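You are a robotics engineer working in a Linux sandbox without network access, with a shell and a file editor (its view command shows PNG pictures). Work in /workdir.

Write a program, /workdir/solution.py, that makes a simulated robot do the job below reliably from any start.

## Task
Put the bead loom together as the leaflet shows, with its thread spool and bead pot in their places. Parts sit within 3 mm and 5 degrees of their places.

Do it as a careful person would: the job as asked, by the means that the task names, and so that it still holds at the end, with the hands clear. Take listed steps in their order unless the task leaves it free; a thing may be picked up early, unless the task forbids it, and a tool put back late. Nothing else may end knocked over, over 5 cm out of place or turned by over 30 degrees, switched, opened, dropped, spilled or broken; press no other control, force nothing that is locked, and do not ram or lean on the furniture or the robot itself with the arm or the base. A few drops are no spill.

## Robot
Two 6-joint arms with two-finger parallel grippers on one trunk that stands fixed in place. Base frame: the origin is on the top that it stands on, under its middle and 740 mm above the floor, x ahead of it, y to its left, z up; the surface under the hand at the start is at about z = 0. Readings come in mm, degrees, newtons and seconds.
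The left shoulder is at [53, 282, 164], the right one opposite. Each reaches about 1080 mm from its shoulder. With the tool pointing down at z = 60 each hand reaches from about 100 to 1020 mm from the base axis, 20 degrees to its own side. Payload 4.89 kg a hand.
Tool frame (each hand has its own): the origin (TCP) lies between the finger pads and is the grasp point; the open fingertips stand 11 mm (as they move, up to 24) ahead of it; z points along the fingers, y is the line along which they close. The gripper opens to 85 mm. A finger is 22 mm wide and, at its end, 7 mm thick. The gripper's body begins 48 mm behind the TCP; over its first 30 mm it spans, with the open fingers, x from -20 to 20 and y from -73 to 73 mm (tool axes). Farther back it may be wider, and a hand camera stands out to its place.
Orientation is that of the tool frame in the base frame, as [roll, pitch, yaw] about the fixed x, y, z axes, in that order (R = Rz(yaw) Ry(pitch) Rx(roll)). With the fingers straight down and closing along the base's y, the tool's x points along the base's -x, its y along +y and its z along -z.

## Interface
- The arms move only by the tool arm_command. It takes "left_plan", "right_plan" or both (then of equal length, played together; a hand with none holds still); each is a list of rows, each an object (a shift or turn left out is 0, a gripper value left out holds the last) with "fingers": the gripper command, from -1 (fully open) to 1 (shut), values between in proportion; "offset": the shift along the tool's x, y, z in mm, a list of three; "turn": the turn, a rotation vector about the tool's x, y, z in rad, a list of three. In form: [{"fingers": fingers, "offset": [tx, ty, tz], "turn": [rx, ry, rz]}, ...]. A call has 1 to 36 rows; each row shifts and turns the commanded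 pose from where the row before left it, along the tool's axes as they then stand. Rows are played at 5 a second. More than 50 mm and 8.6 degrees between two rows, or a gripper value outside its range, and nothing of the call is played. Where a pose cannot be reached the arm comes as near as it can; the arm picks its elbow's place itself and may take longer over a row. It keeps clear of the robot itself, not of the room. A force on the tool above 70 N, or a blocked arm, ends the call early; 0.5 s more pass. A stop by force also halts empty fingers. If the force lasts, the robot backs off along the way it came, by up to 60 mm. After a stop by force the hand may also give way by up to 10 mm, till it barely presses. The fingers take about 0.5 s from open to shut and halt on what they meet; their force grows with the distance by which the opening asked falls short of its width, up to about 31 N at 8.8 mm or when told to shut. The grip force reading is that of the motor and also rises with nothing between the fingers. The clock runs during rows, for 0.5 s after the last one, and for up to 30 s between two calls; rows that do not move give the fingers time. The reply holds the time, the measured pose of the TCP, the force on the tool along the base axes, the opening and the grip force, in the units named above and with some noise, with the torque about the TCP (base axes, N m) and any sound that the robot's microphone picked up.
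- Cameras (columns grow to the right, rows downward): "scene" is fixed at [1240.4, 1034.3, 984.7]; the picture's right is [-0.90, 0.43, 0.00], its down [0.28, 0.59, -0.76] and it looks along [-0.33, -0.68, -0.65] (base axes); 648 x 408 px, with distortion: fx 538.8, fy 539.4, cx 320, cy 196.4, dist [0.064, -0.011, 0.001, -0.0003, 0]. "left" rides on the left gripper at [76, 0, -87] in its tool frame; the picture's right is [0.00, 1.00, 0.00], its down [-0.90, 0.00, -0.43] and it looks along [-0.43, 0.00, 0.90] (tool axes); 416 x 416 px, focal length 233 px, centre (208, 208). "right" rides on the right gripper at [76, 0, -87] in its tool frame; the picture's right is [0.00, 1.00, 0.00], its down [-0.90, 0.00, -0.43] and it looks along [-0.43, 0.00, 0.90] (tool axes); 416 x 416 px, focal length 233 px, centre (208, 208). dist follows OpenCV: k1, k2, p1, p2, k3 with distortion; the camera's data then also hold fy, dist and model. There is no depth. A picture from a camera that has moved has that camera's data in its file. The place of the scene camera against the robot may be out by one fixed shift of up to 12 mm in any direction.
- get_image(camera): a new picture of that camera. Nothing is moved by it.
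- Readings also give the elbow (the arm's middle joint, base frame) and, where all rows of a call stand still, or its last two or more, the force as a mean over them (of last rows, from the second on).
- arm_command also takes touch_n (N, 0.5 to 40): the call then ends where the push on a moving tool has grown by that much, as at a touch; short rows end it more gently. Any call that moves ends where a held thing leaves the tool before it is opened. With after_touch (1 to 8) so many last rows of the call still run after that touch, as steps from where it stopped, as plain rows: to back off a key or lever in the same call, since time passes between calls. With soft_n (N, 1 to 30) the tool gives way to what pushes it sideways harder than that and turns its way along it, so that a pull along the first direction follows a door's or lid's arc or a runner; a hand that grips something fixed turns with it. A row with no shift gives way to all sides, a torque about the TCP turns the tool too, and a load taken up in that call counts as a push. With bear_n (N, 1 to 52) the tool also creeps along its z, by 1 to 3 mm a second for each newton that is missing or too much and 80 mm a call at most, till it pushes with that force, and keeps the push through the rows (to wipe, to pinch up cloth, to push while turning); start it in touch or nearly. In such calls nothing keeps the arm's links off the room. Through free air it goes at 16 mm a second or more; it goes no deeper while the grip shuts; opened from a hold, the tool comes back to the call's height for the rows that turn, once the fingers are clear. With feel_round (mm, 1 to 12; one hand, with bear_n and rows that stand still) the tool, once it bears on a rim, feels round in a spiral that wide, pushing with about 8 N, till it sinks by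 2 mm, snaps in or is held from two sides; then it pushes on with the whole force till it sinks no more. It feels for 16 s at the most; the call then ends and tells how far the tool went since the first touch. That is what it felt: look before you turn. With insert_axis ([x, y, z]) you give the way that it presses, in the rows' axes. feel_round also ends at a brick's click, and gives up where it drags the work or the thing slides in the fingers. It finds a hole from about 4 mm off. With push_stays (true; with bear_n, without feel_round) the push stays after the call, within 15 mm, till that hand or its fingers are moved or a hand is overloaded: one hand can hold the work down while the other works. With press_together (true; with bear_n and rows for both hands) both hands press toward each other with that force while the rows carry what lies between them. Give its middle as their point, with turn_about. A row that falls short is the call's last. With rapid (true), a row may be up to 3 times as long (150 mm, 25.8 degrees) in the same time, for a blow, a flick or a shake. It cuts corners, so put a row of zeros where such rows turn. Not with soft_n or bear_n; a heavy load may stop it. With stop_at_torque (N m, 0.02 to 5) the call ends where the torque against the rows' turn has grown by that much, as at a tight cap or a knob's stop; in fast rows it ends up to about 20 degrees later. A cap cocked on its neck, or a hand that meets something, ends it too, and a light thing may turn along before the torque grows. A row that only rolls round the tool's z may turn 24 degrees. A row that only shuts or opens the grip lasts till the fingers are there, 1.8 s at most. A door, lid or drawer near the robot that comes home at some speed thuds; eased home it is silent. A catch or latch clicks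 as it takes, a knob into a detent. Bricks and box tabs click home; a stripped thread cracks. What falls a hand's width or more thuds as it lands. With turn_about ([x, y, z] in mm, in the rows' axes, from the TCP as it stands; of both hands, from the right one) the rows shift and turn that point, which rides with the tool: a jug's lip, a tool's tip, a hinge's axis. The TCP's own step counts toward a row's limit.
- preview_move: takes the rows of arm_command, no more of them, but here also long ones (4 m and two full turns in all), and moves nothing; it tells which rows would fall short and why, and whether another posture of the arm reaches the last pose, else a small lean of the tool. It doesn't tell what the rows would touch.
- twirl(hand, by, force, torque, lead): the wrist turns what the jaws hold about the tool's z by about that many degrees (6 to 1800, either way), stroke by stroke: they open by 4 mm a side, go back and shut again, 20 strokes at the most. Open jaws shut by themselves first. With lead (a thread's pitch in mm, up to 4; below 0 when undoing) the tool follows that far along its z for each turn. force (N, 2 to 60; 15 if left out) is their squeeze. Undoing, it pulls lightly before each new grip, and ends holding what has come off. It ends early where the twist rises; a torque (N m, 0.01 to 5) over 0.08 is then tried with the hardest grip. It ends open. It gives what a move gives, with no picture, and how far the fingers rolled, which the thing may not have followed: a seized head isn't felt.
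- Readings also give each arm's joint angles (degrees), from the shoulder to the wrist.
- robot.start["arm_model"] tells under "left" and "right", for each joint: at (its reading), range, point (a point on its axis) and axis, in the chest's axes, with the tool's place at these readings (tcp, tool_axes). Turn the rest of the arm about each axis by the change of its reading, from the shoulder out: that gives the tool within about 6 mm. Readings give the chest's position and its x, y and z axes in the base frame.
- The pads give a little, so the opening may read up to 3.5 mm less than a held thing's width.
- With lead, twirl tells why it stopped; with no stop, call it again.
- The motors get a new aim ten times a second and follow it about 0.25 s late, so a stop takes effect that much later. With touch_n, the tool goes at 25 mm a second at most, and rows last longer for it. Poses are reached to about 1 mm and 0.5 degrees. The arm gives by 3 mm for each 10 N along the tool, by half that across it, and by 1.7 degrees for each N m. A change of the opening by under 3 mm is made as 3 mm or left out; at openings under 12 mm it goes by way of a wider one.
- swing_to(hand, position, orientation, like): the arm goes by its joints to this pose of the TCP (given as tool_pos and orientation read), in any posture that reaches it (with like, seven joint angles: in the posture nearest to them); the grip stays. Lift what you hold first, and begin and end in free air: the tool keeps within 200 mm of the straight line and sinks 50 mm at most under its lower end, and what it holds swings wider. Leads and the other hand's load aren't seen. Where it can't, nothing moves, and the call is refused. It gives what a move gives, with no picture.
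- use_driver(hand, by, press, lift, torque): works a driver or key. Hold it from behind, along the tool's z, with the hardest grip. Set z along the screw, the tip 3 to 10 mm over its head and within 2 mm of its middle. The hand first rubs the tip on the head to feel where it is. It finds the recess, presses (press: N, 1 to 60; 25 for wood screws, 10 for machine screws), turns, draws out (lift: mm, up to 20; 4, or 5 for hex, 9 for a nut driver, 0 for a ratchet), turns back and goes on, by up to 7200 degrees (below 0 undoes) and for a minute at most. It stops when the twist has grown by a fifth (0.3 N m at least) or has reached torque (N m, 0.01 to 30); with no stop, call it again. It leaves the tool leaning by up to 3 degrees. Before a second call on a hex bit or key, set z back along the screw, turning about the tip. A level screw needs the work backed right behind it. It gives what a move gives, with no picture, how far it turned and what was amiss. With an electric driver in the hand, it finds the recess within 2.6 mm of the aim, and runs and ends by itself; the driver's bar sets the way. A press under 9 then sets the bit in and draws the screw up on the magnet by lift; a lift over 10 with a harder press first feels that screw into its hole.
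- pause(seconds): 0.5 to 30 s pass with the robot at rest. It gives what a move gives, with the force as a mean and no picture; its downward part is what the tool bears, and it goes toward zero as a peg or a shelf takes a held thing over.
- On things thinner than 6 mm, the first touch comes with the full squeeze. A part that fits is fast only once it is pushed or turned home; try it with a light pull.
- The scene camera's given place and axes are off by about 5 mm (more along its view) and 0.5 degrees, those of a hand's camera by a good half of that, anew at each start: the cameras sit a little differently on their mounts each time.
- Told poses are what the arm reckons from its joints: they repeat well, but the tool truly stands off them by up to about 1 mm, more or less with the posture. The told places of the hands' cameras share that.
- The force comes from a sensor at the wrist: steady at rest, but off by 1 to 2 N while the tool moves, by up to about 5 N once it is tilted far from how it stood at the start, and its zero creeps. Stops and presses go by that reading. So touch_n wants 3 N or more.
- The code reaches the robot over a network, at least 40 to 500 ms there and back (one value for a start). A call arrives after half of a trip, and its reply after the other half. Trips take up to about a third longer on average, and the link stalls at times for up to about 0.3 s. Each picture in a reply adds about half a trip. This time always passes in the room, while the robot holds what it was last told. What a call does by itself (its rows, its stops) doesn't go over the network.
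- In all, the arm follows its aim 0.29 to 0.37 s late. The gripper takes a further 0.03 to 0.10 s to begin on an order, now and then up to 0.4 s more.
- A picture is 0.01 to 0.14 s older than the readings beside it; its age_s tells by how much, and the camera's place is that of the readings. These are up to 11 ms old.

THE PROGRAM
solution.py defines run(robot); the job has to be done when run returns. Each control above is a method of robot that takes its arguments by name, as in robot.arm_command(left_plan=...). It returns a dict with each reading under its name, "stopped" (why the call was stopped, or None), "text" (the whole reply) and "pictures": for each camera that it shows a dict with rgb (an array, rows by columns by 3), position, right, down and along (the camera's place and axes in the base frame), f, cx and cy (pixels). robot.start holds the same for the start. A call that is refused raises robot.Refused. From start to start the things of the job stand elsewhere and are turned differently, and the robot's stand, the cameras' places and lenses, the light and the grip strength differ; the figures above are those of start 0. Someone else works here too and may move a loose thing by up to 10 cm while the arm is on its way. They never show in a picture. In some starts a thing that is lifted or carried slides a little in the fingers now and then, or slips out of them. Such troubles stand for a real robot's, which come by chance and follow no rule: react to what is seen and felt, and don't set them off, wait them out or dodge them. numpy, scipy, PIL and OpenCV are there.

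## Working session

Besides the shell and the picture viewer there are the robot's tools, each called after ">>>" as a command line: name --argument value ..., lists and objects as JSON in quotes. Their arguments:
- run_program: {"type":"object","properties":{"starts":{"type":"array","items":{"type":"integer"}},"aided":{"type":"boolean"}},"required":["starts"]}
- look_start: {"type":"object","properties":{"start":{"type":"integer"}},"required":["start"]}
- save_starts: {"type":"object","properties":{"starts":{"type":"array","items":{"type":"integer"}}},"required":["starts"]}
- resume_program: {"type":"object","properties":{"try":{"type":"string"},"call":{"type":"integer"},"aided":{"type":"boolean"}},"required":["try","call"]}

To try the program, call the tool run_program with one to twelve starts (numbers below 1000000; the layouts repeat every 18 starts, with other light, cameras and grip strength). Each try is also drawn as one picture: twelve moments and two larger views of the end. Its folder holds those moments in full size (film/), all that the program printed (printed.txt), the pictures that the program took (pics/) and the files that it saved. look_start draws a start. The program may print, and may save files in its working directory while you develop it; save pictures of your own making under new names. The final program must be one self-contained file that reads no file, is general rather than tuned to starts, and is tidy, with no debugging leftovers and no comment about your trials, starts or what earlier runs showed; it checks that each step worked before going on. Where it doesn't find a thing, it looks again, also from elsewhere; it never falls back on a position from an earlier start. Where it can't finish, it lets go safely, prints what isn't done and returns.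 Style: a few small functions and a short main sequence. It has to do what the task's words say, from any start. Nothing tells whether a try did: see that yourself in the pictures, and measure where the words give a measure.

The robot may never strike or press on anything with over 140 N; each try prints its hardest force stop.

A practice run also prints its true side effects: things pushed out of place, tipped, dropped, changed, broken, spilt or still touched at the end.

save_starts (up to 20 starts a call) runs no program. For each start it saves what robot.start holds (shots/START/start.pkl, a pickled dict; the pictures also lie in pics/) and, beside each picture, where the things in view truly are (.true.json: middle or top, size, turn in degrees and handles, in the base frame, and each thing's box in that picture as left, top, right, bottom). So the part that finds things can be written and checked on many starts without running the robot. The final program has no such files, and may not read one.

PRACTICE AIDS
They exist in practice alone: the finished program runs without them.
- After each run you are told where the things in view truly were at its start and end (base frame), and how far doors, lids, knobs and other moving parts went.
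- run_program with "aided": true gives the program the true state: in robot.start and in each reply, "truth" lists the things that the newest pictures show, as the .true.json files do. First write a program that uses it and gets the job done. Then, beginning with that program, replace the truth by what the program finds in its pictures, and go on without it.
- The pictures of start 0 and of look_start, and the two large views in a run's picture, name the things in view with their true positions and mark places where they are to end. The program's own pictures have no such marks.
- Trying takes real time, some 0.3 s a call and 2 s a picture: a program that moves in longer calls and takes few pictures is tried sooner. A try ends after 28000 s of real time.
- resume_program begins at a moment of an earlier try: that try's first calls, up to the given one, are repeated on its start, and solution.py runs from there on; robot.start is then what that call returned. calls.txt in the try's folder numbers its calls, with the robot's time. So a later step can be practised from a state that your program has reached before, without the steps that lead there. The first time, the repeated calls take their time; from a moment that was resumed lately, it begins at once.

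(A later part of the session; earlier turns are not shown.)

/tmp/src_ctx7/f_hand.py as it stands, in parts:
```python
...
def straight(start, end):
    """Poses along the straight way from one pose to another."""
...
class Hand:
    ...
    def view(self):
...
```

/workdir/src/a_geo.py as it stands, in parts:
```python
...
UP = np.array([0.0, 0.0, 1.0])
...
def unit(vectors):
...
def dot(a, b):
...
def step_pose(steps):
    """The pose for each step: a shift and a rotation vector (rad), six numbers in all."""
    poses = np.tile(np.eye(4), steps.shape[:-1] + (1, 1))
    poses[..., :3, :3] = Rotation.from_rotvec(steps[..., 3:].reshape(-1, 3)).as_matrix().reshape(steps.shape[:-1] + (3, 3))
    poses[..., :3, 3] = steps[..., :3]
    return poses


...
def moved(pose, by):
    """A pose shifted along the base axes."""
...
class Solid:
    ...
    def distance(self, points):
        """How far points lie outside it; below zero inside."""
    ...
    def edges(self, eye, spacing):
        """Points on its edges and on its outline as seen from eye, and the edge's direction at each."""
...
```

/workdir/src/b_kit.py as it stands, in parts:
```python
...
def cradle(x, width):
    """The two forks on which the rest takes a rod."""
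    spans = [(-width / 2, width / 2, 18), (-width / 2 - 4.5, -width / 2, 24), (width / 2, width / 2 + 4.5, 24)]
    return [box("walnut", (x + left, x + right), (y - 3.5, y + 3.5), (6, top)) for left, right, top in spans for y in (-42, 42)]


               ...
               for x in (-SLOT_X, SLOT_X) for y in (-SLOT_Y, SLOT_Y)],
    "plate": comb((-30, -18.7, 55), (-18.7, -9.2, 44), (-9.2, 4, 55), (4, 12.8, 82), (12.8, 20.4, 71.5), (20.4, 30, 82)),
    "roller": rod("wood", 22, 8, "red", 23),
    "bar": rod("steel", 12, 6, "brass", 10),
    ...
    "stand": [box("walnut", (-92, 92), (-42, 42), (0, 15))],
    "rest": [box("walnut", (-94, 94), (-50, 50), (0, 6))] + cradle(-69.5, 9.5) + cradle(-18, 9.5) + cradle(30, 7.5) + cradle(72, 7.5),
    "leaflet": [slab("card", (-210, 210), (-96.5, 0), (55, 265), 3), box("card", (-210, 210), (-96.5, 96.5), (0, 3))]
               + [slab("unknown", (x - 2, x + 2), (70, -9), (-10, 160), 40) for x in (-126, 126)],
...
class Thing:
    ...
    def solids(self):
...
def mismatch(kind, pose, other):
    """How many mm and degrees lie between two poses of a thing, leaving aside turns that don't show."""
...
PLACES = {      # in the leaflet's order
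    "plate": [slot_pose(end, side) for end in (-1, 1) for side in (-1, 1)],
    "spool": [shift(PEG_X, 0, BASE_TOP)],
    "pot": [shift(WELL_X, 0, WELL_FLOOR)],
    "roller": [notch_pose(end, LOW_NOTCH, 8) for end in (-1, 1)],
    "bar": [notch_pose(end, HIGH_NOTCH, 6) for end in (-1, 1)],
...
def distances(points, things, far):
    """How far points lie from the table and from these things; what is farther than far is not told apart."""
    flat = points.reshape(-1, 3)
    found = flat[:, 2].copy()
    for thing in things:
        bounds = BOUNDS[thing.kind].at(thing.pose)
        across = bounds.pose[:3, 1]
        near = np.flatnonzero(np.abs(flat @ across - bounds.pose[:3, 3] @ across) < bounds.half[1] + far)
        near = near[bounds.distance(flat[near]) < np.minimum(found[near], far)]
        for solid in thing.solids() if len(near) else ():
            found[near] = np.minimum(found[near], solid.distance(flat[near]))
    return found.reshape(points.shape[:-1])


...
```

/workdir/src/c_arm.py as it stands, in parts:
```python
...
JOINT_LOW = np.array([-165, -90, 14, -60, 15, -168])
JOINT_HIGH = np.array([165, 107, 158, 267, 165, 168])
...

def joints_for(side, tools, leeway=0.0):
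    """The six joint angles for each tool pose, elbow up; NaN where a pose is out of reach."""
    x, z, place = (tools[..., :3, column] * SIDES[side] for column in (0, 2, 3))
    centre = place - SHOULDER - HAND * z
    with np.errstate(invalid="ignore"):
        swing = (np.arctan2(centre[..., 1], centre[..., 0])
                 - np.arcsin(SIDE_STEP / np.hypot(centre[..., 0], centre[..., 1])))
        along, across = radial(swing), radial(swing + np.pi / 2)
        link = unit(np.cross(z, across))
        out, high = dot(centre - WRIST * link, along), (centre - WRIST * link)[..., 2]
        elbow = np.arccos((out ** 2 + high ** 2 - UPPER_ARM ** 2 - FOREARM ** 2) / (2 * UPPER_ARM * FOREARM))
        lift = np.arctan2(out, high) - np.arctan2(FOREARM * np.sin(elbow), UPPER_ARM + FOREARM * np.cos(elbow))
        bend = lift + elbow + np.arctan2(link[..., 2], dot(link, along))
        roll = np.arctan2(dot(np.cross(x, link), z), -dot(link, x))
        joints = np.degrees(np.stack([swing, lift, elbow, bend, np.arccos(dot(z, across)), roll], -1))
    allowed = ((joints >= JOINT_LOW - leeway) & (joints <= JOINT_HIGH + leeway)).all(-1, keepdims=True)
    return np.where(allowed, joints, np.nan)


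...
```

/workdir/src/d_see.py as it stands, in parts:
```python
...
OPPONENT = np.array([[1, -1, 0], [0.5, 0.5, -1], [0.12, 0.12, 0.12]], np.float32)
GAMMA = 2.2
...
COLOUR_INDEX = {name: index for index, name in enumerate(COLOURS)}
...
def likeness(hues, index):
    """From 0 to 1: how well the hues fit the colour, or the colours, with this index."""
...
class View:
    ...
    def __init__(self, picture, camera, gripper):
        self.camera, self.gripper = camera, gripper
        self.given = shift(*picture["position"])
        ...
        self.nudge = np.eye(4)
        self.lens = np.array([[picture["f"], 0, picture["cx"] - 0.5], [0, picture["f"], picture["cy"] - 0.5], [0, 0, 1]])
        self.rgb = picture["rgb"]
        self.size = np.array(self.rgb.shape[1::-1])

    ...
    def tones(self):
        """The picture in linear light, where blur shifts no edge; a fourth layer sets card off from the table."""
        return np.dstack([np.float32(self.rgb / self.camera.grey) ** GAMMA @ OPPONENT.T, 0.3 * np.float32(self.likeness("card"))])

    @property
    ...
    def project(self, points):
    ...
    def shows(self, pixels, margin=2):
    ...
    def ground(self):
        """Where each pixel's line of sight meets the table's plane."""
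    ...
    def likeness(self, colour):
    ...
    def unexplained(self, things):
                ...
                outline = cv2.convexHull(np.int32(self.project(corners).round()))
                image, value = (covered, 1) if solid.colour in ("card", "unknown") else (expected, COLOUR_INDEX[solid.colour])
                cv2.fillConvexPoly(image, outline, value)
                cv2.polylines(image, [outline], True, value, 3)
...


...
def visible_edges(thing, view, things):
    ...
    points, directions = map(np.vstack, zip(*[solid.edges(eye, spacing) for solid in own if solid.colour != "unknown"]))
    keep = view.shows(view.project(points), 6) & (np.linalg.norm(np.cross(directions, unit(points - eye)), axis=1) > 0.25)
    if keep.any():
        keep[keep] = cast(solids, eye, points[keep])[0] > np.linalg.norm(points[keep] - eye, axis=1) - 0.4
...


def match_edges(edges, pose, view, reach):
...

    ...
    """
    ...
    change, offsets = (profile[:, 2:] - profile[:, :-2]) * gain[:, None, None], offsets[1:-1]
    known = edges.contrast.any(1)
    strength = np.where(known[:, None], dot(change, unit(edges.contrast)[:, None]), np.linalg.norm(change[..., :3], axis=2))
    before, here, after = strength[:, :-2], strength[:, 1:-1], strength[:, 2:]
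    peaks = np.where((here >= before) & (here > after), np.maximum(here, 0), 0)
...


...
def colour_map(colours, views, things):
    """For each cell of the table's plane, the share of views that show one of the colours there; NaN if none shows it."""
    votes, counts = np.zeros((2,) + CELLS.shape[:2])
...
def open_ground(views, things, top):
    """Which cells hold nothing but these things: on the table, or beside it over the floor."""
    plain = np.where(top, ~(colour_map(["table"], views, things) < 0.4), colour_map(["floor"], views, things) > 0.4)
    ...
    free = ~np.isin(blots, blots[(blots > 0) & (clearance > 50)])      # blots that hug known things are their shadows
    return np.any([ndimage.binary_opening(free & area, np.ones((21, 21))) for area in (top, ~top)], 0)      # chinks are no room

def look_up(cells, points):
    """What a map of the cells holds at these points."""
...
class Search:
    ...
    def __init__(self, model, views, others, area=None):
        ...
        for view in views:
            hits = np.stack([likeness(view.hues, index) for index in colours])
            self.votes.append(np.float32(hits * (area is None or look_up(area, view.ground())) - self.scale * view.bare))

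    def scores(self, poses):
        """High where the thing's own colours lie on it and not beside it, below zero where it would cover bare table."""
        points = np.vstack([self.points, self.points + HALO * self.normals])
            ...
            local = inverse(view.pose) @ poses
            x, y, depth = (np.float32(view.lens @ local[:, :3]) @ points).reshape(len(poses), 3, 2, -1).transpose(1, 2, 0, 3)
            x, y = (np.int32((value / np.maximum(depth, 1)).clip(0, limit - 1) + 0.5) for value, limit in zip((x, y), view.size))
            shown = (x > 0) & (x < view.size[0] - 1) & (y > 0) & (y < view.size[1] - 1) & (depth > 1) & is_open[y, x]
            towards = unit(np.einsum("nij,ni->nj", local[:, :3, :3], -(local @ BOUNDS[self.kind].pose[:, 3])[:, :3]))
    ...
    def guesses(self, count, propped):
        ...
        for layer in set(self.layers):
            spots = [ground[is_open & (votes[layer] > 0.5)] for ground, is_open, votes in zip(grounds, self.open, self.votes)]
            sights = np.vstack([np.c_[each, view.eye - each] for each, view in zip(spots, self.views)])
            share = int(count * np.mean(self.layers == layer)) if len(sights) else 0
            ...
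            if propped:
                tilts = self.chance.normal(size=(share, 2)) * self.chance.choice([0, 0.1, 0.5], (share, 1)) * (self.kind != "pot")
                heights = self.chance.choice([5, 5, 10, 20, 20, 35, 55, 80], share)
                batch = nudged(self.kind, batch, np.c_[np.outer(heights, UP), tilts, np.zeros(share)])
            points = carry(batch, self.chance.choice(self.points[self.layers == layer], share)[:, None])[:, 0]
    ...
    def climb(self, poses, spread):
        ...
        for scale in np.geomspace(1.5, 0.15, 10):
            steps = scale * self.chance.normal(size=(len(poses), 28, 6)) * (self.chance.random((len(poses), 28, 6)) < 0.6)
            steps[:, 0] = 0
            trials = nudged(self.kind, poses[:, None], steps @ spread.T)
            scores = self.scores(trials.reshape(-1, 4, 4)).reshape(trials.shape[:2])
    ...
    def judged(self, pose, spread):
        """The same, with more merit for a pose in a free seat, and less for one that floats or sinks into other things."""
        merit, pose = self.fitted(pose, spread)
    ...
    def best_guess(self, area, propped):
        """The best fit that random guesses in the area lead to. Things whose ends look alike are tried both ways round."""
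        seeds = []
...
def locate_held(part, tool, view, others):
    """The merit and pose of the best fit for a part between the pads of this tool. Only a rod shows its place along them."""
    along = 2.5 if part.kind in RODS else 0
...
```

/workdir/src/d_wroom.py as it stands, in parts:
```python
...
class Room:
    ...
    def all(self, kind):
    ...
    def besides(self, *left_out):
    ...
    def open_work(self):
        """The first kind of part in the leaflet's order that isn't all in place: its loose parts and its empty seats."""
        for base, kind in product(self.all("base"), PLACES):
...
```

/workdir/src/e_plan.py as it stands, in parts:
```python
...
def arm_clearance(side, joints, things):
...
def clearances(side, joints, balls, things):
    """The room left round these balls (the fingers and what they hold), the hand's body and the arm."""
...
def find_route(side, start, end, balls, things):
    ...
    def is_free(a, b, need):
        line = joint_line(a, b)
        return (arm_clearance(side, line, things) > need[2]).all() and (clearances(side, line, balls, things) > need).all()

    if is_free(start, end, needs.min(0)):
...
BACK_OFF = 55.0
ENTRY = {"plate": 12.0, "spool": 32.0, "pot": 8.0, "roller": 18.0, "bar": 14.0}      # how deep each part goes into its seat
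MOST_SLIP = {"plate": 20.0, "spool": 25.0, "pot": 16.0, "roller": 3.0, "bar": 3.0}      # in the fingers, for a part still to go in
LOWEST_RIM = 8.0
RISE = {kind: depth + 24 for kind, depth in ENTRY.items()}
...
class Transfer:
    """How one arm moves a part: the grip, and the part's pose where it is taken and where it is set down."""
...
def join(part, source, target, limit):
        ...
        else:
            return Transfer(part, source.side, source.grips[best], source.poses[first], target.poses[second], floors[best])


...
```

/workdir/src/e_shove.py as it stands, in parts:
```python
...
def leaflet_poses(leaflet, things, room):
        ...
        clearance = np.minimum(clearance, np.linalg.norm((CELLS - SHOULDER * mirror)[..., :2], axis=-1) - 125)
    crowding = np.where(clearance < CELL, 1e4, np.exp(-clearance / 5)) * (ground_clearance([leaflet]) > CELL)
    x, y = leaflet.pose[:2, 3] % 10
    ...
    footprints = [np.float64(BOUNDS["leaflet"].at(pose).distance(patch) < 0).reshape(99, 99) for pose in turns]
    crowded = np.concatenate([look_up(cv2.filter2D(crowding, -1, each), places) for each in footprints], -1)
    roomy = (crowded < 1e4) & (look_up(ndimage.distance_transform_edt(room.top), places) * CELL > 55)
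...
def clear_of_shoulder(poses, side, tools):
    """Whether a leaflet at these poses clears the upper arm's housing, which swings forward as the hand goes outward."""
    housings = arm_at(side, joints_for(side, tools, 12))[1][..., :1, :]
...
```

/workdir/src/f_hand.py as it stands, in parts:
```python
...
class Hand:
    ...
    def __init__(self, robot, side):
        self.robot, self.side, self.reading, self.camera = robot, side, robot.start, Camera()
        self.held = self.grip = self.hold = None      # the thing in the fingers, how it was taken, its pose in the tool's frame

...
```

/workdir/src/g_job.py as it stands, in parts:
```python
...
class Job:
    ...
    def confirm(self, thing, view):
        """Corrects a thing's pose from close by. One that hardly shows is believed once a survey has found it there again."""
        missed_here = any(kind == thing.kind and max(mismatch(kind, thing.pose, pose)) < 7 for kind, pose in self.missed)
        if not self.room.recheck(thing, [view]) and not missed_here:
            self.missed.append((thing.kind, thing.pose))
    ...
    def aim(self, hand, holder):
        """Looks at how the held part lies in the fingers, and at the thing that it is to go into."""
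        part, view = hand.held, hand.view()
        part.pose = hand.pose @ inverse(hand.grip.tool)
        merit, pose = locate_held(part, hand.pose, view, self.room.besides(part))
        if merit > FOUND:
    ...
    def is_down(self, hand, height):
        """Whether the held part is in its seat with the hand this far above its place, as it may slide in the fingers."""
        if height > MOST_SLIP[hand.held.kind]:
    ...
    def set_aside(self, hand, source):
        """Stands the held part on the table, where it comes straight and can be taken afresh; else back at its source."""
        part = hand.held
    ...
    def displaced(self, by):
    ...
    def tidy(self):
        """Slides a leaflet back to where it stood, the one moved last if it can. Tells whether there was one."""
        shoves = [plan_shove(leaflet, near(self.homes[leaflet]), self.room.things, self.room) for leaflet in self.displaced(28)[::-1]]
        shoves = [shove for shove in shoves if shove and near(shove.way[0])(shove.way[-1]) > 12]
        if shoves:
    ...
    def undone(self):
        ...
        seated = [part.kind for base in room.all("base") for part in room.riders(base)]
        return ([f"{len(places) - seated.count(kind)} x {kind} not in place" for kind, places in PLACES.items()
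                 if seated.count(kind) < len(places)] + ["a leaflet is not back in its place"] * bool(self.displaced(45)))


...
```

```bash
cd /workdir; cp -r src /tmp/src_ctx8a; python3 - <<'E'
def sub(f,a,b):
    f='src/'+f; s=open(f).read(); assert s.count(a)==1,(f,a,s.count(a)); open(f,'w').write(s.replace(a,b))
sub('a_geo.py','''    poses[..., :3, :3] = Rotation.from_rotvec(steps[..., 3:].reshape(-1, 3)).as_matrix().reshape(steps.shape[:-1] + (3, 3))
''','''    turns = Rotation.from_rotvec(steps[..., 3:].reshape(-1, 3)).as_matrix()
    poses[..., :3, :3] = turns.reshape(steps.shape[:-1] + (3, 3))
''')
sub('b_kit.py','''(6, top)) for left, right, top in spans for y in (-42, 42)]''','''(6, top))
            for left, right, top in spans for y in (-42, 42)]''')
sub('b_kit.py','''(-9.2, 4, 55), (4, 12.8, 82),''','''(-9.2, 4, 55),
                  (4, 12.8, 82),''')
sub('b_kit.py','''(0, 6))] + cradle(-69.5''','''(0, 6))]
            + cradle(-69.5''')
sub('b_kit.py','''        near = np.flatnonzero(np.abs(flat @ across - bounds.pose[:3, 3] @ across) < bounds.half[1] + far)
        near = near[bounds.distance(flat[near]) < np.minimum(found[near], far)]
        for solid in thing.solids() if len(near) else ():
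            found[near] = np.minimum(found[near], solid.distance(flat[near]))
''','''        close = np.flatnonzero(np.abs(flat @ across - bounds.pose[:3, 3] @ across) < bounds.half[1] + far)
        close = close[bounds.distance(flat[close]) < np.minimum(found[close], far)]
        for solid in thing.solids() if len(close) else ():
            found[close] = np.minimum(found[close], solid.distance(flat[close]))
''')
sub('c_arm.py','def joints_for(side, tools, leeway=0.0):','def joints_for(side, tools, slack=0.0):')
sub('c_arm.py','(joints >= JOINT_LOW - leeway) & (joints <= JOINT_HIGH + leeway)','(joints >= JOINT_LOW - slack) & (joints <= JOINT_HIGH + slack)')
sub('d_see.py','''        self.lens = np.array([[picture["f"], 0, picture["cx"] - 0.5], [0, picture["f"], picture["cy"] - 0.5], [0, 0, 1]])
''','''        focus = picture["f"]
        self.lens = np.array([[focus, 0, picture["cx"] - 0.5], [0, focus, picture["cy"] - 0.5], [0, 0, 1]])
''')
sub('d_see.py','''        return np.dstack([np.float32(self.rgb / self.camera.grey) ** GAMMA @ OPPONENT.T, 0.3 * np.float32(self.likeness("card"))])
''','''        linear = np.float32(self.rgb / self.camera.grey) ** GAMMA
        return np.dstack([linear @ OPPONENT.T, 0.3 * np.float32(self.likeness("card"))])
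''')
sub('d_see.py','''                image, value = (covered, 1) if solid.colour in ("card", "unknown") else (expected, COLOUR_INDEX[solid.colour])
''','''                any_colour = solid.colour in ("card", "unknown")
                image, value = (covered, 1) if any_colour else (expected, COLOUR_INDEX[solid.colour])
''')
sub('d_see.py','''    keep = view.shows(view.project(points), 6) & (np.linalg.norm(np.cross(directions, unit(points - eye)), axis=1) > 0.25)
''','''    side_on = np.linalg.norm(np.cross(directions, unit(points - eye)), axis=1) > 0.25
    keep = view.shows(view.project(points), 6) & side_on
''')
sub('d_see.py','''    known = edges.contrast.any(1)
    strength = np.where(known[:, None], dot(change, unit(edges.contrast)[:, None]), np.linalg.norm(change[..., :3], axis=2))
''','''    known = edges.contrast.any(1, keepdims=True)
    strength = np.where(known, dot(change, unit(edges.contrast)[:, None]), np.linalg.norm(change[..., :3], axis=2))
''')
sub('d_see.py',"For each cell of the table's plane, the share of views that show one of the colours there; NaN if none shows it.","For each cell of the table's plane, the share of views that show one of the colours there; NaN if unseen.")
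sub('d_see.py','''    """Which cells hold nothing but these things: on the table, or beside it over the floor."""''','''    """Which cells hold nothing but these things: on the table, or beside it over the floor. Chinks don't count."""''')
sub('d_see.py',"      # chinks are no room","")
sub('d_see.py','''            hits = np.stack([likeness(view.hues, index) for index in colours])
            self.votes.append(np.float32(hits * (area is None or look_up(area, view.ground())) - self.scale * view.bare))
''','''            hits = np.stack([likeness(view.hues, index) for index in colours])
            hits *= area is None or look_up(area, view.ground())
            self.votes.append(np.float32(hits - self.scale * view.bare))
''')
sub('d_see.py',"High where the thing's own colours lie on it and not beside it, below zero where it would cover bare table.","High where the thing's colours lie on it and not beside it, below zero where it would cover bare table.")
sub('d_see.py','''            x, y, depth = (np.float32(view.lens @ local[:, :3]) @ points).reshape(len(poses), 3, 2, -1).transpose(1, 2, 0, 3)
            x, y = (np.int32((value / np.maximum(depth, 1)).clip(0, limit - 1) + 0.5) for value, limit in zip((x, y), view.size))
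''','''            projected = np.float32(view.lens @ local[:, :3]) @ points
            x, y, depth = projected.reshape(len(poses), 3, 2, -1).transpose(1, 2, 0, 3)
            x, y = (np.int32((value / np.maximum(depth, 1)).clip(0, limit - 1) + 0.5)
                    for value, limit in zip((x, y), view.size))
''')
sub('d_see.py','''(votes[layer] > 0.5)] for ground,''','''(votes[layer] > 0.5)]
                     for ground,''')
sub('d_see.py','''                tilts = self.chance.normal(size=(share, 2)) * self.chance.choice([0, 0.1, 0.5], (share, 1)) * (self.kind != "pot")
''','''                tilts = self.chance.normal(size=(share, 2)) * self.chance.choice([0, 0.1, 0.5], (share, 1))
                tilts *= self.kind != "pot"
''')
sub('d_see.py','''            steps = scale * self.chance.normal(size=(len(poses), 28, 6)) * (self.chance.random((len(poses), 28, 6)) < 0.6)
''','''            steps = scale * self.chance.normal(size=(len(poses), 28, 6))
            steps *= self.chance.random(steps.shape) < 0.6
''')
sub('d_see.py',"The same, with more merit for a pose in a free seat, and less for one that floats or sinks into other things.","The same, with more merit for a pose in a free seat, and less for one that floats or sinks into things.")
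sub('d_see.py',"The best fit that random guesses in the area lead to. Things whose ends look alike are tried both ways round.","The best fit that random guesses in the area lead to. Things with like ends are tried both ways round.")
sub('d_see.py',"The merit and pose of the best fit for a part between the pads of this tool. Only a rod shows its place along them.","The merit and pose of the best fit for a part between this tool's pads; only a rod is fitted along them.")
sub('d_wroom.py',"The first kind of part in the leaflet's order that isn't all in place: its loose parts and its empty seats.","The first kind of part in the leaflet's order that isn't all in place: its loose parts and empty seats.")
sub('e_plan.py','''        return (arm_clearance(side, line, things) > need[2]).all() and (clearances(side, line, balls, things) > need).all()
''','''        arm_is_free = (arm_clearance(side, line, things) > need[2]).all()
        return arm_is_free and (clearances(side, line, balls, things) > need).all()
''')
sub('e_plan.py','''ENTRY = {"plate": 12.0, "spool": 32.0, "pot": 8.0, "roller": 18.0, "bar": 14.0}      # how deep each part goes into its seat
MOST_SLIP = {"plate": 20.0, "spool": 25.0, "pot": 16.0, "roller": 3.0, "bar": 3.0}      # in the fingers, for a part still to go in
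''','''# How deep each part goes into its seat, and how far it may slide in the fingers and still be seated straight.
ENTRY = {"plate": 12.0, "spool": 32.0, "pot": 8.0, "roller": 18.0, "bar": 14.0}
MOST_SLIP = {"plate": 20.0, "spool": 25.0, "pot": 16.0, "roller": 3.0, "bar": 3.0}
''')
sub('e_plan.py','''            return Transfer(part, source.side, source.grips[best], source.poses[first], target.poses[second], floors[best])
''','''            poses = source.poses[first], target.poses[second]
            return Transfer(part, source.side, source.grips[best], *poses, floors[best])
''')
sub('e_shove.py',"Whether a leaflet at these poses clears the upper arm's housing, which swings forward as the hand goes outward.","Whether a leaflet at these poses clears the upper arm's housing, which swings forward as the hand goes out.")
sub('e_shove.py','''    crowding = np.where(clearance''','''    nearness = np.where(clearance''')
sub('e_shove.py','cv2.filter2D(crowding,','cv2.filter2D(nearness,')
sub('f_hand.py',"# the thing in the fingers, how it was taken, its pose in the tool's frame","# the thing in the fingers, its grip, its pose in the tool")
sub('g_job.py','''        """Corrects a thing's pose from close by. One that hardly shows is believed once a survey has found it there again."""
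        missed_here = any(kind == thing.kind and max(mismatch(kind, thing.pose, pose)) < 7 for kind, pose in self.missed)
''','''        """Corrects a thing's pose from close by. One that hardly shows is believed once a survey finds it again."""
        missed_here = any(kind == thing.kind and max(mismatch(kind, thing.pose, pose)) < 7
                          for kind, pose in self.missed)
''')
sub('g_job.py',"Whether the held part is in its seat with the hand this far above its place, as it may slide in the fingers.","Whether the held part is seated with the hand this far above its place, as it may slide in the fingers.")
sub('g_job.py','''        part, view = hand.held, hand.view()
        seated, *above = (locate_held(Thing(part.kind, moved(part.pose, -slid * UP)), hand.pose, view, self.room.besides(part))[0]
''','''        part, view, others = hand.held, hand.view(), self.room.besides(hand.held)
        seated, *above = (locate_held(Thing(part.kind, moved(part.pose, -slid * UP)), hand.pose, view, others)[0]
''')
sub('g_job.py',"Stands the held part on the table, where it comes straight and can be taken afresh; else back at its source.","Stands the held part on the table, where it comes straight and can be taken afresh; else at its source.")
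sub('g_job.py','''self.room.things, self.room) for leaflet in self.displaced(28)[::-1]]''','''self.room.things, self.room)
                  for leaflet in self.displaced(28)[::-1]]''')
sub('g_job.py','''        return ([f"{len(places) - seated.count(kind)} x {kind} not in place" for kind, places in PLACES.items()
                 if seated.count(kind) < len(places)] + ["a leaflet is not back in its place"] * bool(self.displaced(45)))
''','''        lacking = {kind: len(places) - seated.count(kind) for kind, places in PLACES.items()}
        lacking["leaflet"] = len(self.displaced(45))
        return [f"{count} x {kind} not in place" for kind, count in lacking.items() if count > 0]
''')
E
awk 'length>120{print FILENAME":"FNR": "$0}' src/*.py | grep -v -E ':\s+(note|audit)\('; cat /tmp/q0.txt /tmp/q1.txt
```

```text
(no output)
```

```bash
cd /workdir; ls; wc -l src/*; cat /tmp/q0.txt /tmp/q1.txt; ps aux | grep -c q2.py; ps aux | grep q2.py | head; cat dev/build.sh
```

```text
dev
log.txt
montage.py
pics
runs
shots
solution.py
solution_all.py
src
start0
v
  187 src/a_geo.py
  160 src/b_kit.py
   77 src/c_arm.py
  496 src/d_see.py
   85 src/d_wroom.py
  246 src/e_plan.py
  112 src/e_shove.py
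  115 src/f_hand.py
  291 src/g_job.py
 1769 total
0 08 B880,-50,-92 plR0 plR2 plR4 [l] plL5 [r] spR2 poR0 roR1 roL12 baL4 baL7 [r] [l]  [0, 0] 56s
3
agent    19197  0.0  0.0   4320  2684 ?        S    00:45   0:00 grep q2.py
#!/bin/bash
# build.sh dev|final
cd /workdir
if [ "$1" = dev ]; then cat src/*.py dev/z.py > solution.py
else cat src/*.py | grep -v -E '^\s*(note|audit)\(' > solution.py; fi
python3 -c "import ast;ast.parse(open('/workdir/solution.py').read())"; wc -l solution.py
```

```bash
cd /workdir; cat src/a_geo.py src/b_kit.py src/c_arm.py
```

```text
"""Puts the bead loom together: side plates, then spool and bead pot, then rollers and warp bars.

Things are found by fitting their known shapes to the pictures. Every grip is chosen so that the
arm clears the room both where it takes a part and where it sets it down.
Lengths are in mm, angles in degrees, poses are 4 x 4 matrices in the robot's base frame.
"""
from contextlib import suppress
from dataclasses import dataclass, field, replace
from functools import cached_property, lru_cache
from itertools import islice, product
from operator import itemgetter

import cv2
import numpy as np
from scipy import ndimage, sparse
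from scipy.sparse.csgraph import dijkstra
from scipy.spatial.transform import Rotation


# ---------------------------------------------------------------- poses

UP = np.array([0.0, 0.0, 1.0])


def shift(x=0.0, y=0.0, z=0.0):
    pose = np.eye(4)
    pose[:3, 3] = x, y, z
    return pose


def turn(axes, *angles):
    """A turn about the fixed axes named, in that order."""
    pose = np.eye(4)
    pose[:3, :3] = Rotation.from_euler(axes, angles, degrees=True).as_matrix()
    return pose


def inverse(pose):
    return np.linalg.inv(pose)


def carry(pose, points):
    """Points given in the frame of a pose (or of many poses), in the frame around it."""
    return points @ np.swapaxes(pose[..., :3, :3], -1, -2) + pose[..., None, :3, 3]


def unit(vectors):
    return vectors / np.maximum(np.linalg.norm(vectors, axis=-1, keepdims=True), 1e-9)


def dot(a, b):
    return (a * b).sum(-1)


def radial(angle):
    """Level unit vectors at these angles (rad)."""
    return np.stack([np.cos(angle), np.sin(angle), np.zeros_like(angle)], -1)


def step_pose(steps):
    """The pose for each step: a shift and a rotation vector (rad), six numbers in all."""
    poses = np.tile(np.eye(4), steps.shape[:-1] + (1, 1))
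    turns = Rotation.from_rotvec(steps[..., 3:].reshape(-1, 3)).as_matrix()
    poses[..., :3, :3] = turns.reshape(steps.shape[:-1] + (3, 3))
    poses[..., :3, 3] = steps[..., :3]
    return poses


def step_between(start, end):
    """The shift and rotation vector (rad) that lead from one pose to another, in the first one's axes."""
    relative = inverse(start) @ end
    return np.r_[relative[:3, 3], Rotation.from_matrix(relative[:3, :3]).as_rotvec()]


def moved(pose, by):
    """A pose shifted along the base axes."""
    return shift(*by) @ pose


def grounded(pose):
    """A pose stood upright on the table."""
    return shift(*pose[:2, 3]) @ turn("z", np.degrees(np.arctan2(pose[1, 0], pose[0, 0])))


# ---------------------------------------------------------------- shapes

BOX_CORNERS = np.array(list(product((-1, 1), repeat=3)))
DRUM_CORNERS = np.vstack([radial(np.arange(16) * np.pi / 8) + side * UP for side in (-1, 1)])


@dataclass
class Solid:
    """A box, or a cylinder about its own z, of one colour."""
    colour: str
    pose: np.ndarray
    half: np.ndarray
    round: bool = False

    def distance(self, points):
        """How far points lie outside it; below zero inside."""
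        away = np.abs((points - self.pose[:3, 3]) @ self.pose[:3, :3])
        if self.round:
            away = np.stack([np.hypot(away[:, 0], away[:, 1]), away[:, 2]], 1)
        away = away - self.half[-away.shape[1]:]
        return np.linalg.norm(np.maximum(away, 0), axis=1) + np.minimum(away.max(1), 0)

    def hit(self, eye, rays):
        """How far each ray runs to it (inf if it misses), and along which axis the face it meets lies."""
        eye, rays = (eye - self.pose[:3, 3]) @ self.pose[:3, :3], rays @ self.pose[:3, :3] + 1e-9
        middle, spread = -eye / rays, self.half / np.abs(rays)
        if self.round:
            flat = (rays[:, :2] ** 2).sum(1)
            nearest = -(rays[:, :2] @ eye[:2]) / flat
            square = nearest ** 2 - (eye[:2] @ eye[:2] - self.half[0] ** 2) / flat
            middle[:, :2] = nearest[:, None]
            spread[:, :2] = np.where(square > 0, np.sqrt(np.abs(square)), -1)[:, None]
        enter, leave = (middle - spread).max(1), (middle + spread).min(1)
        return np.where((enter < leave) & (enter > 0), enter, np.inf), (middle - spread).argmax(1)

    def edges(self, eye, spacing):
        """Points on its edges and on its outline as seen from eye, and the edge's direction at each."""
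        points, directions, lines = [], [], []
        if self.round:
            radius = self.half[0]
            count = int(np.clip(2 * np.pi * radius / spacing, 12, 60))
            rim = radial(np.linspace(0, 2 * np.pi, count, endpoint=False))
            points += [radius * rim + side * self.half * UP for side in (-1, 1)]
            directions += [np.cross(UP, rim)] * 2
            x, y, _ = (eye - self.pose[:3, 3]) @ self.pose[:3, :3]
            grazing = np.arccos(min(1, radius / np.hypot(x, y)))
            lines = [(radius * radial(np.arctan2(y, x) + side * grazing), 2) for side in (-1, 1)]
        else:
            for axis, a, b in product(range(3), (-1, 1), (-1, 1)):
                lines.append((np.roll([0, a, b], axis) * self.half, axis))
        for middle, axis in lines:
            count = int(np.clip(2 * self.half[axis] / spacing, 1, 40))
            along = np.eye(3)[axis]
            points.append(middle + np.outer((2 * np.arange(count) + 1) / count - 1, along * self.half))
            directions.append(np.tile(along, (count, 1)))
        return carry(self.pose, np.vstack(points)), np.vstack(directions) @ self.pose[:3, :3].T

    def corners(self):
        """Points whose hull is its shape."""
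        return carry(self.pose, (DRUM_CORNERS if self.round else BOX_CORNERS) * self.half)

    def balls(self):
        """Balls that fill it: their centres, with the radius as a fourth column."""
        radius = self.half.min()
        ticks = [np.linspace(-free, free, int(np.ceil(free / radius - 0.1)) + 1) for free in self.half - radius]
        centres = carry(self.pose, np.stack(np.meshgrid(*ticks), -1).reshape(-1, 3))
        return np.c_[centres, np.full(len(centres), radius)]

    def at(self, pose, grown=0.0):
        return Solid(self.colour, pose @ self.pose, self.half + grown, self.round)


def box(colour, xs, ys, zs):
    ends = np.sort(np.array([xs, ys, zs], float), axis=1)
    return Solid(colour, shift(*ends.mean(1)), np.diff(ends)[:, 0] / 2)


def drum(colour, diameter, zs, x=0.0):
    return Solid(colour, shift(x, 0, np.mean(zs)), np.array([diameter, diameter, np.ptp(zs)]) / 2, True)


def slab(colour, xs, start, end, thickness):
    """A box that slants from one point to another, each given by its y and z."""
    (y0, z0), (y1, z1) = start, end
    pose = shift(np.mean(xs), (y0 + y1) / 2, (z0 + z1) / 2) @ turn("x", np.degrees(np.arctan2(z1 - z0, y1 - y0)))
    return Solid(colour, pose, np.array([np.ptp(xs), np.hypot(y1 - y0, z1 - z0), thickness]) / 2)


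def corners_of(solids):
    return np.vstack([solid.corners() for solid in solids])


def bounding_box(solids):
    points = corners_of(solids)
    return box("", *np.stack([points.min(0), points.max(0)], 1))


def cast(solids, eye, points):
    """For the line of sight through each point: how far it runs, the solid it meets and which face."""
    rays = unit(points - eye)
    runs, faces = np.array([solid.hit(eye, rays) for solid in solids]).transpose(1, 0, 2)
    first, each = runs.argmin(0), np.arange(len(rays))
    return runs[first, each], np.where(np.isfinite(runs.min(0)), first, -1), faces[first, each]


# ---------------------------------------------------------------- the kit

BASE_TOP, SLOT_X, SLOT_Y, SLOT_FLOOR = 20.0, 112.0, 42.0, 8.0
PEG_X, PEG_TOP, WELL_X, WELL_FLOOR = -36.0, 52.0, 36.0, 12.0
RACK_X, RACK_FLOOR = (-69, -23, 23, 69), 5.0
LOW_NOTCH, HIGH_NOTCH = (-14.0, 44.0), (16.5, 71.5)      # middle and floor, from a plate's foot


def rod(body, diameter, axle, cap, cap_diameter):
    ends = [solid for side in (-1, 1) for solid in (drum("brass", axle, (side * 34.6, side * 50)),
                                                    drum(cap, cap_diameter, (side * 50, side * 58.4)))]
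    return [drum(body, diameter, (-34.6, 34.6))] + ends


def comb(*teeth):
    return [box("teal", (left, right), (-6, 6), (0, top)) for left, right, top in teeth]


def cradle(x, width):
    """The two forks on which the rest takes a rod."""
    spans = [(-width / 2, width / 2, 18), (-width / 2 - 4.5, -width / 2, 24), (width / 2, width / 2 + 4.5, 24)]
    return [box("walnut", (x + left, x + right), (y - 3.5, y + 3.5), (6, top))
            for left, right, top in spans for y in (-42, 42)]


SHAPES = {
    "base": [box("wood", (-155, 155), (-64, 64), (0, BASE_TOP)), drum("brass", 5, (BASE_TOP, PEG_TOP), PEG_X),
             drum("well", 41.7, (BASE_TOP - 1, BASE_TOP + 0.01), WELL_X)]
            + [box("slot", (x - 30.4, x + 30.4), (y - 6.4, y + 6.4), (BASE_TOP - 1, BASE_TOP + 0.01))
               for x in (-SLOT_X, SLOT_X) for y in (-SLOT_Y, SLOT_Y)],
    "plate": comb((-30, -18.7, 55), (-18.7, -9.2, 44), (-9.2, 4, 55),
                  (4, 12.8, 82), (12.8, 20.4, 71.5), (20.4, 30, 82)),
    "roller": rod("wood", 22, 8, "red", 23),
    "bar": rod("steel", 12, 6, "brass", 10),
    "spool": [drum("purple", 31.5, (3, 35)), drum("white", 32, (0, 3)), drum("white", 32, (35, 38))],
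    "pot": [drum("orange", 40, (27, 35)), drum("glass", 38, (0, 27))],
    "stand": [box("walnut", (-92, 92), (-42, 42), (0, 15))],
    "rest": [box("walnut", (-94, 94), (-50, 50), (0, 6))]
            + cradle(-69.5, 9.5) + cradle(-18, 9.5) + cradle(30, 7.5) + cradle(72, 7.5),
    "leaflet": [slab("card", (-210, 210), (-96.5, 0), (55, 265), 3), box("card", (-210, 210), (-96.5, 96.5), (0, 3))]
               + [slab("unknown", (x - 2, x + 2), (70, -9), (-10, 160), 40) for x in (-126, 126)],
}
BOUNDS = {kind: bounding_box(solids) for kind, solids in SHAPES.items()}
RODS = ("roller", "bar")
STOCK = {"base": 1, "leaflet": 2, "rest": 1, "stand": 1, "plate": 4, "spool": 1, "pot": 1, "roller": 2, "bar": 2}


@dataclass(eq=False)
class Thing:
    kind: str
    pose: np.ndarray
    parts: list = field(default_factory=list)      # things that are sought together with it, posed in its frame

    def solids(self):
        solids = SHAPES[self.kind] + [solid for part in self.parts for solid in part.solids()]
        return [solid.at(self.pose) for solid in solids]

    @property
    def middle(self):
        return (self.pose @ BOUNDS[self.kind].pose)[:3, 3]


def mismatch(kind, pose, other):
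    """How many mm and degrees lie between two poses of a thing, leaving aside turns that don't show."""
    away = np.linalg.norm(Thing(kind, pose).middle - Thing(kind, other).middle)
    cosines = np.diag(pose[:3, :3].T @ other[:3, :3])
    cosine = {"pot": cosines[2], "stand": abs(cosines[0])}.get(kind, (cosines.sum() - 1) / 2)
    if kind in RODS + ("spool",):
        cosine = abs(cosines[2])
    return away, np.degrees(np.arccos(np.clip(cosine, -1, 1)))


def nudged(kind, poses, steps):
    """Poses of a thing after steps along and about the base axes, taken at its middle."""
    middles = poses @ BOUNDS[kind].pose[:, 3]
    motions = step_pose(steps)
    motions[..., :3, 3] += middles[..., :3] - (motions[..., :3, :3] @ middles[..., :3, None])[..., 0]
    return motions @ poses


def resting(kind, *attitudes):
    """Poses of a thing that lies on the table, turned in these ways."""
    return np.array([shift(0, 0, -corners_of(Thing(kind, pose).solids())[:, 2].min()) @ pose for pose in attitudes])


ATTITUDES = {kind: np.eye(4)[None] for kind in SHAPES} | {
    "plate": resting("plate", np.eye(4), turn("x", 90), turn("x", -90), turn("y", 90), turn("y", -90)),
    "roller": resting("roller", turn("x", 90)), "bar": resting("bar", turn("x", 90)),
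    "spool": resting("spool", np.eye(4), turn("x", 90)),
    "pot": resting("pot", np.eye(4), turn("x", 90), turn("x", 180))}


def slot_pose(end, side):
    """A plate's place in the base's frame: tall side towards the middle."""
    return shift(end * SLOT_X, side * SLOT_Y, SLOT_FLOOR) @ turn("z", 90 + 90 * end)


def notch_pose(end, notch, axle):
    """A rod's place in the base's frame: across the two plates at one end."""
    return shift(end * (SLOT_X - notch[0]), 0, SLOT_FLOOR + notch[1] + axle / 2) @ turn("x", 90)


PLACES = {      # in the leaflet's order
    "plate": [slot_pose(end, side) for end in (-1, 1) for side in (-1, 1)],
    "spool": [shift(PEG_X, 0, BASE_TOP)],
    "pot": [shift(WELL_X, 0, WELL_FLOOR)],
    "roller": [notch_pose(end, LOW_NOTCH, 8) for end in (-1, 1)],
    "bar": [notch_pose(end, HIGH_NOTCH, 6) for end in (-1, 1)],
}
RACK = [shift(x, 0, RACK_FLOOR) @ turn("z", angle) for angle in (90, -90) for x in RACK_X]
SEATS = {"base": PLACES, "stand": {"plate": RACK}}


def seats_in(holder, kind):
    return [holder.pose @ place for place in SEATS.get(holder.kind, {}).get(kind, [])]


def sits_at(part, seat):
    """Whether a part is in a seat. One that has not dropped in lies at least 7 mm off."""
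    away, turned = mismatch(part.kind, part.pose, seat)
    return away < 4.5 and turned < 6


def free_seats(kind, holders, things):
    """The seats for this kind of part in the holders that none of the things takes up."""
    return [seat for holder in holders for seat in seats_in(holder, kind)
            if all(mismatch(kind, thing.pose, seat)[0] > 4.5 for thing in things if thing.kind == kind)]


def seat_of(part, things):
    """The thing that a part sits in and its seat there, or None twice."""
    seats = ((holder, seat) for holder in things for seat in seats_in(holder, part.kind))
    return next(((holder, seat) for holder, seat in seats if sits_at(part, seat)), (None, None))


def distances(points, things, far):
    """How far points lie from the table and from these things; what is farther than far is not told apart."""
    flat = points.reshape(-1, 3)
    found = flat[:, 2].copy()
    for thing in things:
        bounds = BOUNDS[thing.kind].at(thing.pose)
        across = bounds.pose[:3, 1]
        close = np.flatnonzero(np.abs(flat @ across - bounds.pose[:3, 3] @ across) < bounds.half[1] + far)
        close = close[bounds.distance(flat[close]) < np.minimum(found[close], far)]
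        for solid in thing.solids() if len(close) else ():
            found[close] = np.minimum(found[close], solid.distance(flat[close]))
    return found.reshape(points.shape[:-1])


def laid_down(kind, pose, things):
    """The pose in which a rod comes to rest on what lies under it."""
    stations = np.concatenate([solid.pose[2, 3] + np.linspace(-1, 1, 15) * solid.half[2] for solid in SHAPES[kind]])
    radii = np.repeat([solid.half[0] for solid in SHAPES[kind]], 15)
    axis, depths, slopes = pose[:3, 2], np.arange(0, 120, 0.25), np.linspace(-0.4, 0.4, 161)
    plumb_lines = pose[:3, 3] + stations[:, None, None] * axis - depths[:, None] * UP
    gaps = depths[(distances(plumb_lines, things, 1) < 0).argmax(1)] - radii
    drops = (gaps - np.outer(slopes, stations)).min(1)
    return nudged(kind, pose, np.r_[-drops.max() * UP, slopes[drops.argmax()] * np.cross(UP, axis)])


# ---------------------------------------------------------------- the arms

SIDES = {"left": np.array([1.0, -1.0, 1.0]), "right": np.ones(3)}     # the left arm mirrors the right
SHOULDER = np.array([60.0, -420.0, 164.0])
UPPER_ARM, FOREARM, SIDE_STEP, WRIST, HAND = 425.0, 392.0, 134.0, 100.0, 242.0
JOINT_LOW = np.array([-165, -90, 14, -60, 15, -168])
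JOINT_HIGH = np.array([165, 107, 158, 267, 165, 168])
DOWN = turn("y", 180)
PARKED = (400, -560, 450, 0, 0)


def hover(side, x, y, z, yaw, lean):
    """The pose of a hand that points down; the numbers are those of the right hand."""
    mirror = SIDES[side][1]
    return shift(x, mirror * y, z) @ turn("z", mirror * yaw) @ turn("y", lean) @ DOWN


def joints_for(side, tools, slack=0.0):
    """The six joint angles for each tool pose, elbow up; NaN where a pose is out of reach."""
    x, z, place = (tools[..., :3, column] * SIDES[side] for column in (0, 2, 3))
    centre = place - SHOULDER - HAND * z
    with np.errstate(invalid="ignore"):
        swing = (np.arctan2(centre[..., 1], centre[..., 0])
                 - np.arcsin(SIDE_STEP / np.hypot(centre[..., 0], centre[..., 1])))
        along, across = radial(swing), radial(swing + np.pi / 2)
        link = unit(np.cross(z, across))
        out, high = dot(centre - WRIST * link, along), (centre - WRIST * link)[..., 2]
        elbow = np.arccos((out ** 2 + high ** 2 - UPPER_ARM ** 2 - FOREARM ** 2) / (2 * UPPER_ARM * FOREARM))
        lift = np.arctan2(out, high) - np.arctan2(FOREARM * np.sin(elbow), UPPER_ARM + FOREARM * np.cos(elbow))
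        bend = lift + elbow + np.arctan2(link[..., 2], dot(link, along))
        roll = np.arctan2(dot(np.cross(x, link), z), -dot(link, x))
        joints = np.degrees(np.stack([swing, lift, elbow, bend, np.arccos(dot(z, across)), roll], -1))
    allowed = ((joints >= JOINT_LOW - slack) & (joints <= JOINT_HIGH + slack)).all(-1, keepdims=True)
    return np.where(allowed, joints, np.nan)


def arm_at(side, joints):
    """The tool poses for these joint angles, and the corners of the arm from shoulder to gripper."""
    swing, lift, elbow, bend, lean, roll = np.moveaxis(np.radians(joints), -1, 0)[..., None]
    along, across = radial(swing[..., 0]), radial(swing[..., 0] + np.pi / 2)
    upper = UPPER_ARM * (np.sin(lift) * along + np.cos(lift) * UP)
    lower = upper + FOREARM * (np.sin(lift + elbow) * along + np.cos(lift + elbow) * UP)
    link = np.cos(bend - lift - elbow) * along + np.sin(bend - lift - elbow) * UP
    z = np.cos(lean) * across - np.sin(lean) * np.cross(link, across)
    x = -np.cos(roll) * link - np.sin(roll) * np.cross(z, link)
    wrist = lower + SIDE_STEP * across
    centre = wrist + WRIST * link
    corners = np.stack([138 * across, upper + 138 * across, upper, lower - 15 * across, wrist + 10 * across,
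                        wrist - 20 * link, centre, centre - 20 * z, centre + 110 * z], -2)
    x, z, place = x * SIDES[side], z * SIDES[side], (centre + HAND * z + SHOULDER) * SIDES[side]
    tools = np.tile(np.eye(4), x.shape[:-1] + (1, 1))
    tools[..., :3, :] = np.stack([x, np.cross(z, x), z, place], -1)
    return tools, (corners + SHOULDER) * SIDES[side]


def tip_ahead(gap):
    """How far the fingertips stand ahead of the TCP at this opening."""
    return np.sqrt(57.5 ** 2 - (gap / 2 - 5.7) ** 2) - 33.0


def finger_solids(gap):
    """Pads and links of both fingers in the tool's frame."""
    y, z = gap / 2, tip_ahead(gap)
    crank = (np.interp(gap, (0, 45, 85), (55, 63, 64)), np.interp(gap, (0, 45, 85), (-62, -73, -85)))
    finger = [box("unknown", (-11, 11), (y, y + 7), (z - 38, z)),
              box("unknown", (-7, 7), (y + 7, y + 13), (z - 38, z - 6)),
              slab("unknown", (-13.5, 13.5), (y + 3, z - 42), (y + 31, z - 53), 12),
              slab("unknown", (-19, 19), (11, -80), (y + 9, z - 40), 12),
              slab("unknown", (-17.5, 17.5), (y + 23, z - 48), (crank[0] + 3, crank[1] - 3), 12)]
    return finger + [solid.at(turn("z", 180)) for solid in finger]


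PALM = [box("unknown", (-15, 15), (-22, 22), (-70, -48)), box("unknown", (-20, 20), (-43, 43), (-102, -66)),
        drum("unknown", 76, (-160, -102))]
CAMERA_HOUSINGS = [box("unknown", (62, 94), (-22, 22), (-115, -81)), box("unknown", (-57, -30), (-18, 18), (-120, -81))]
```

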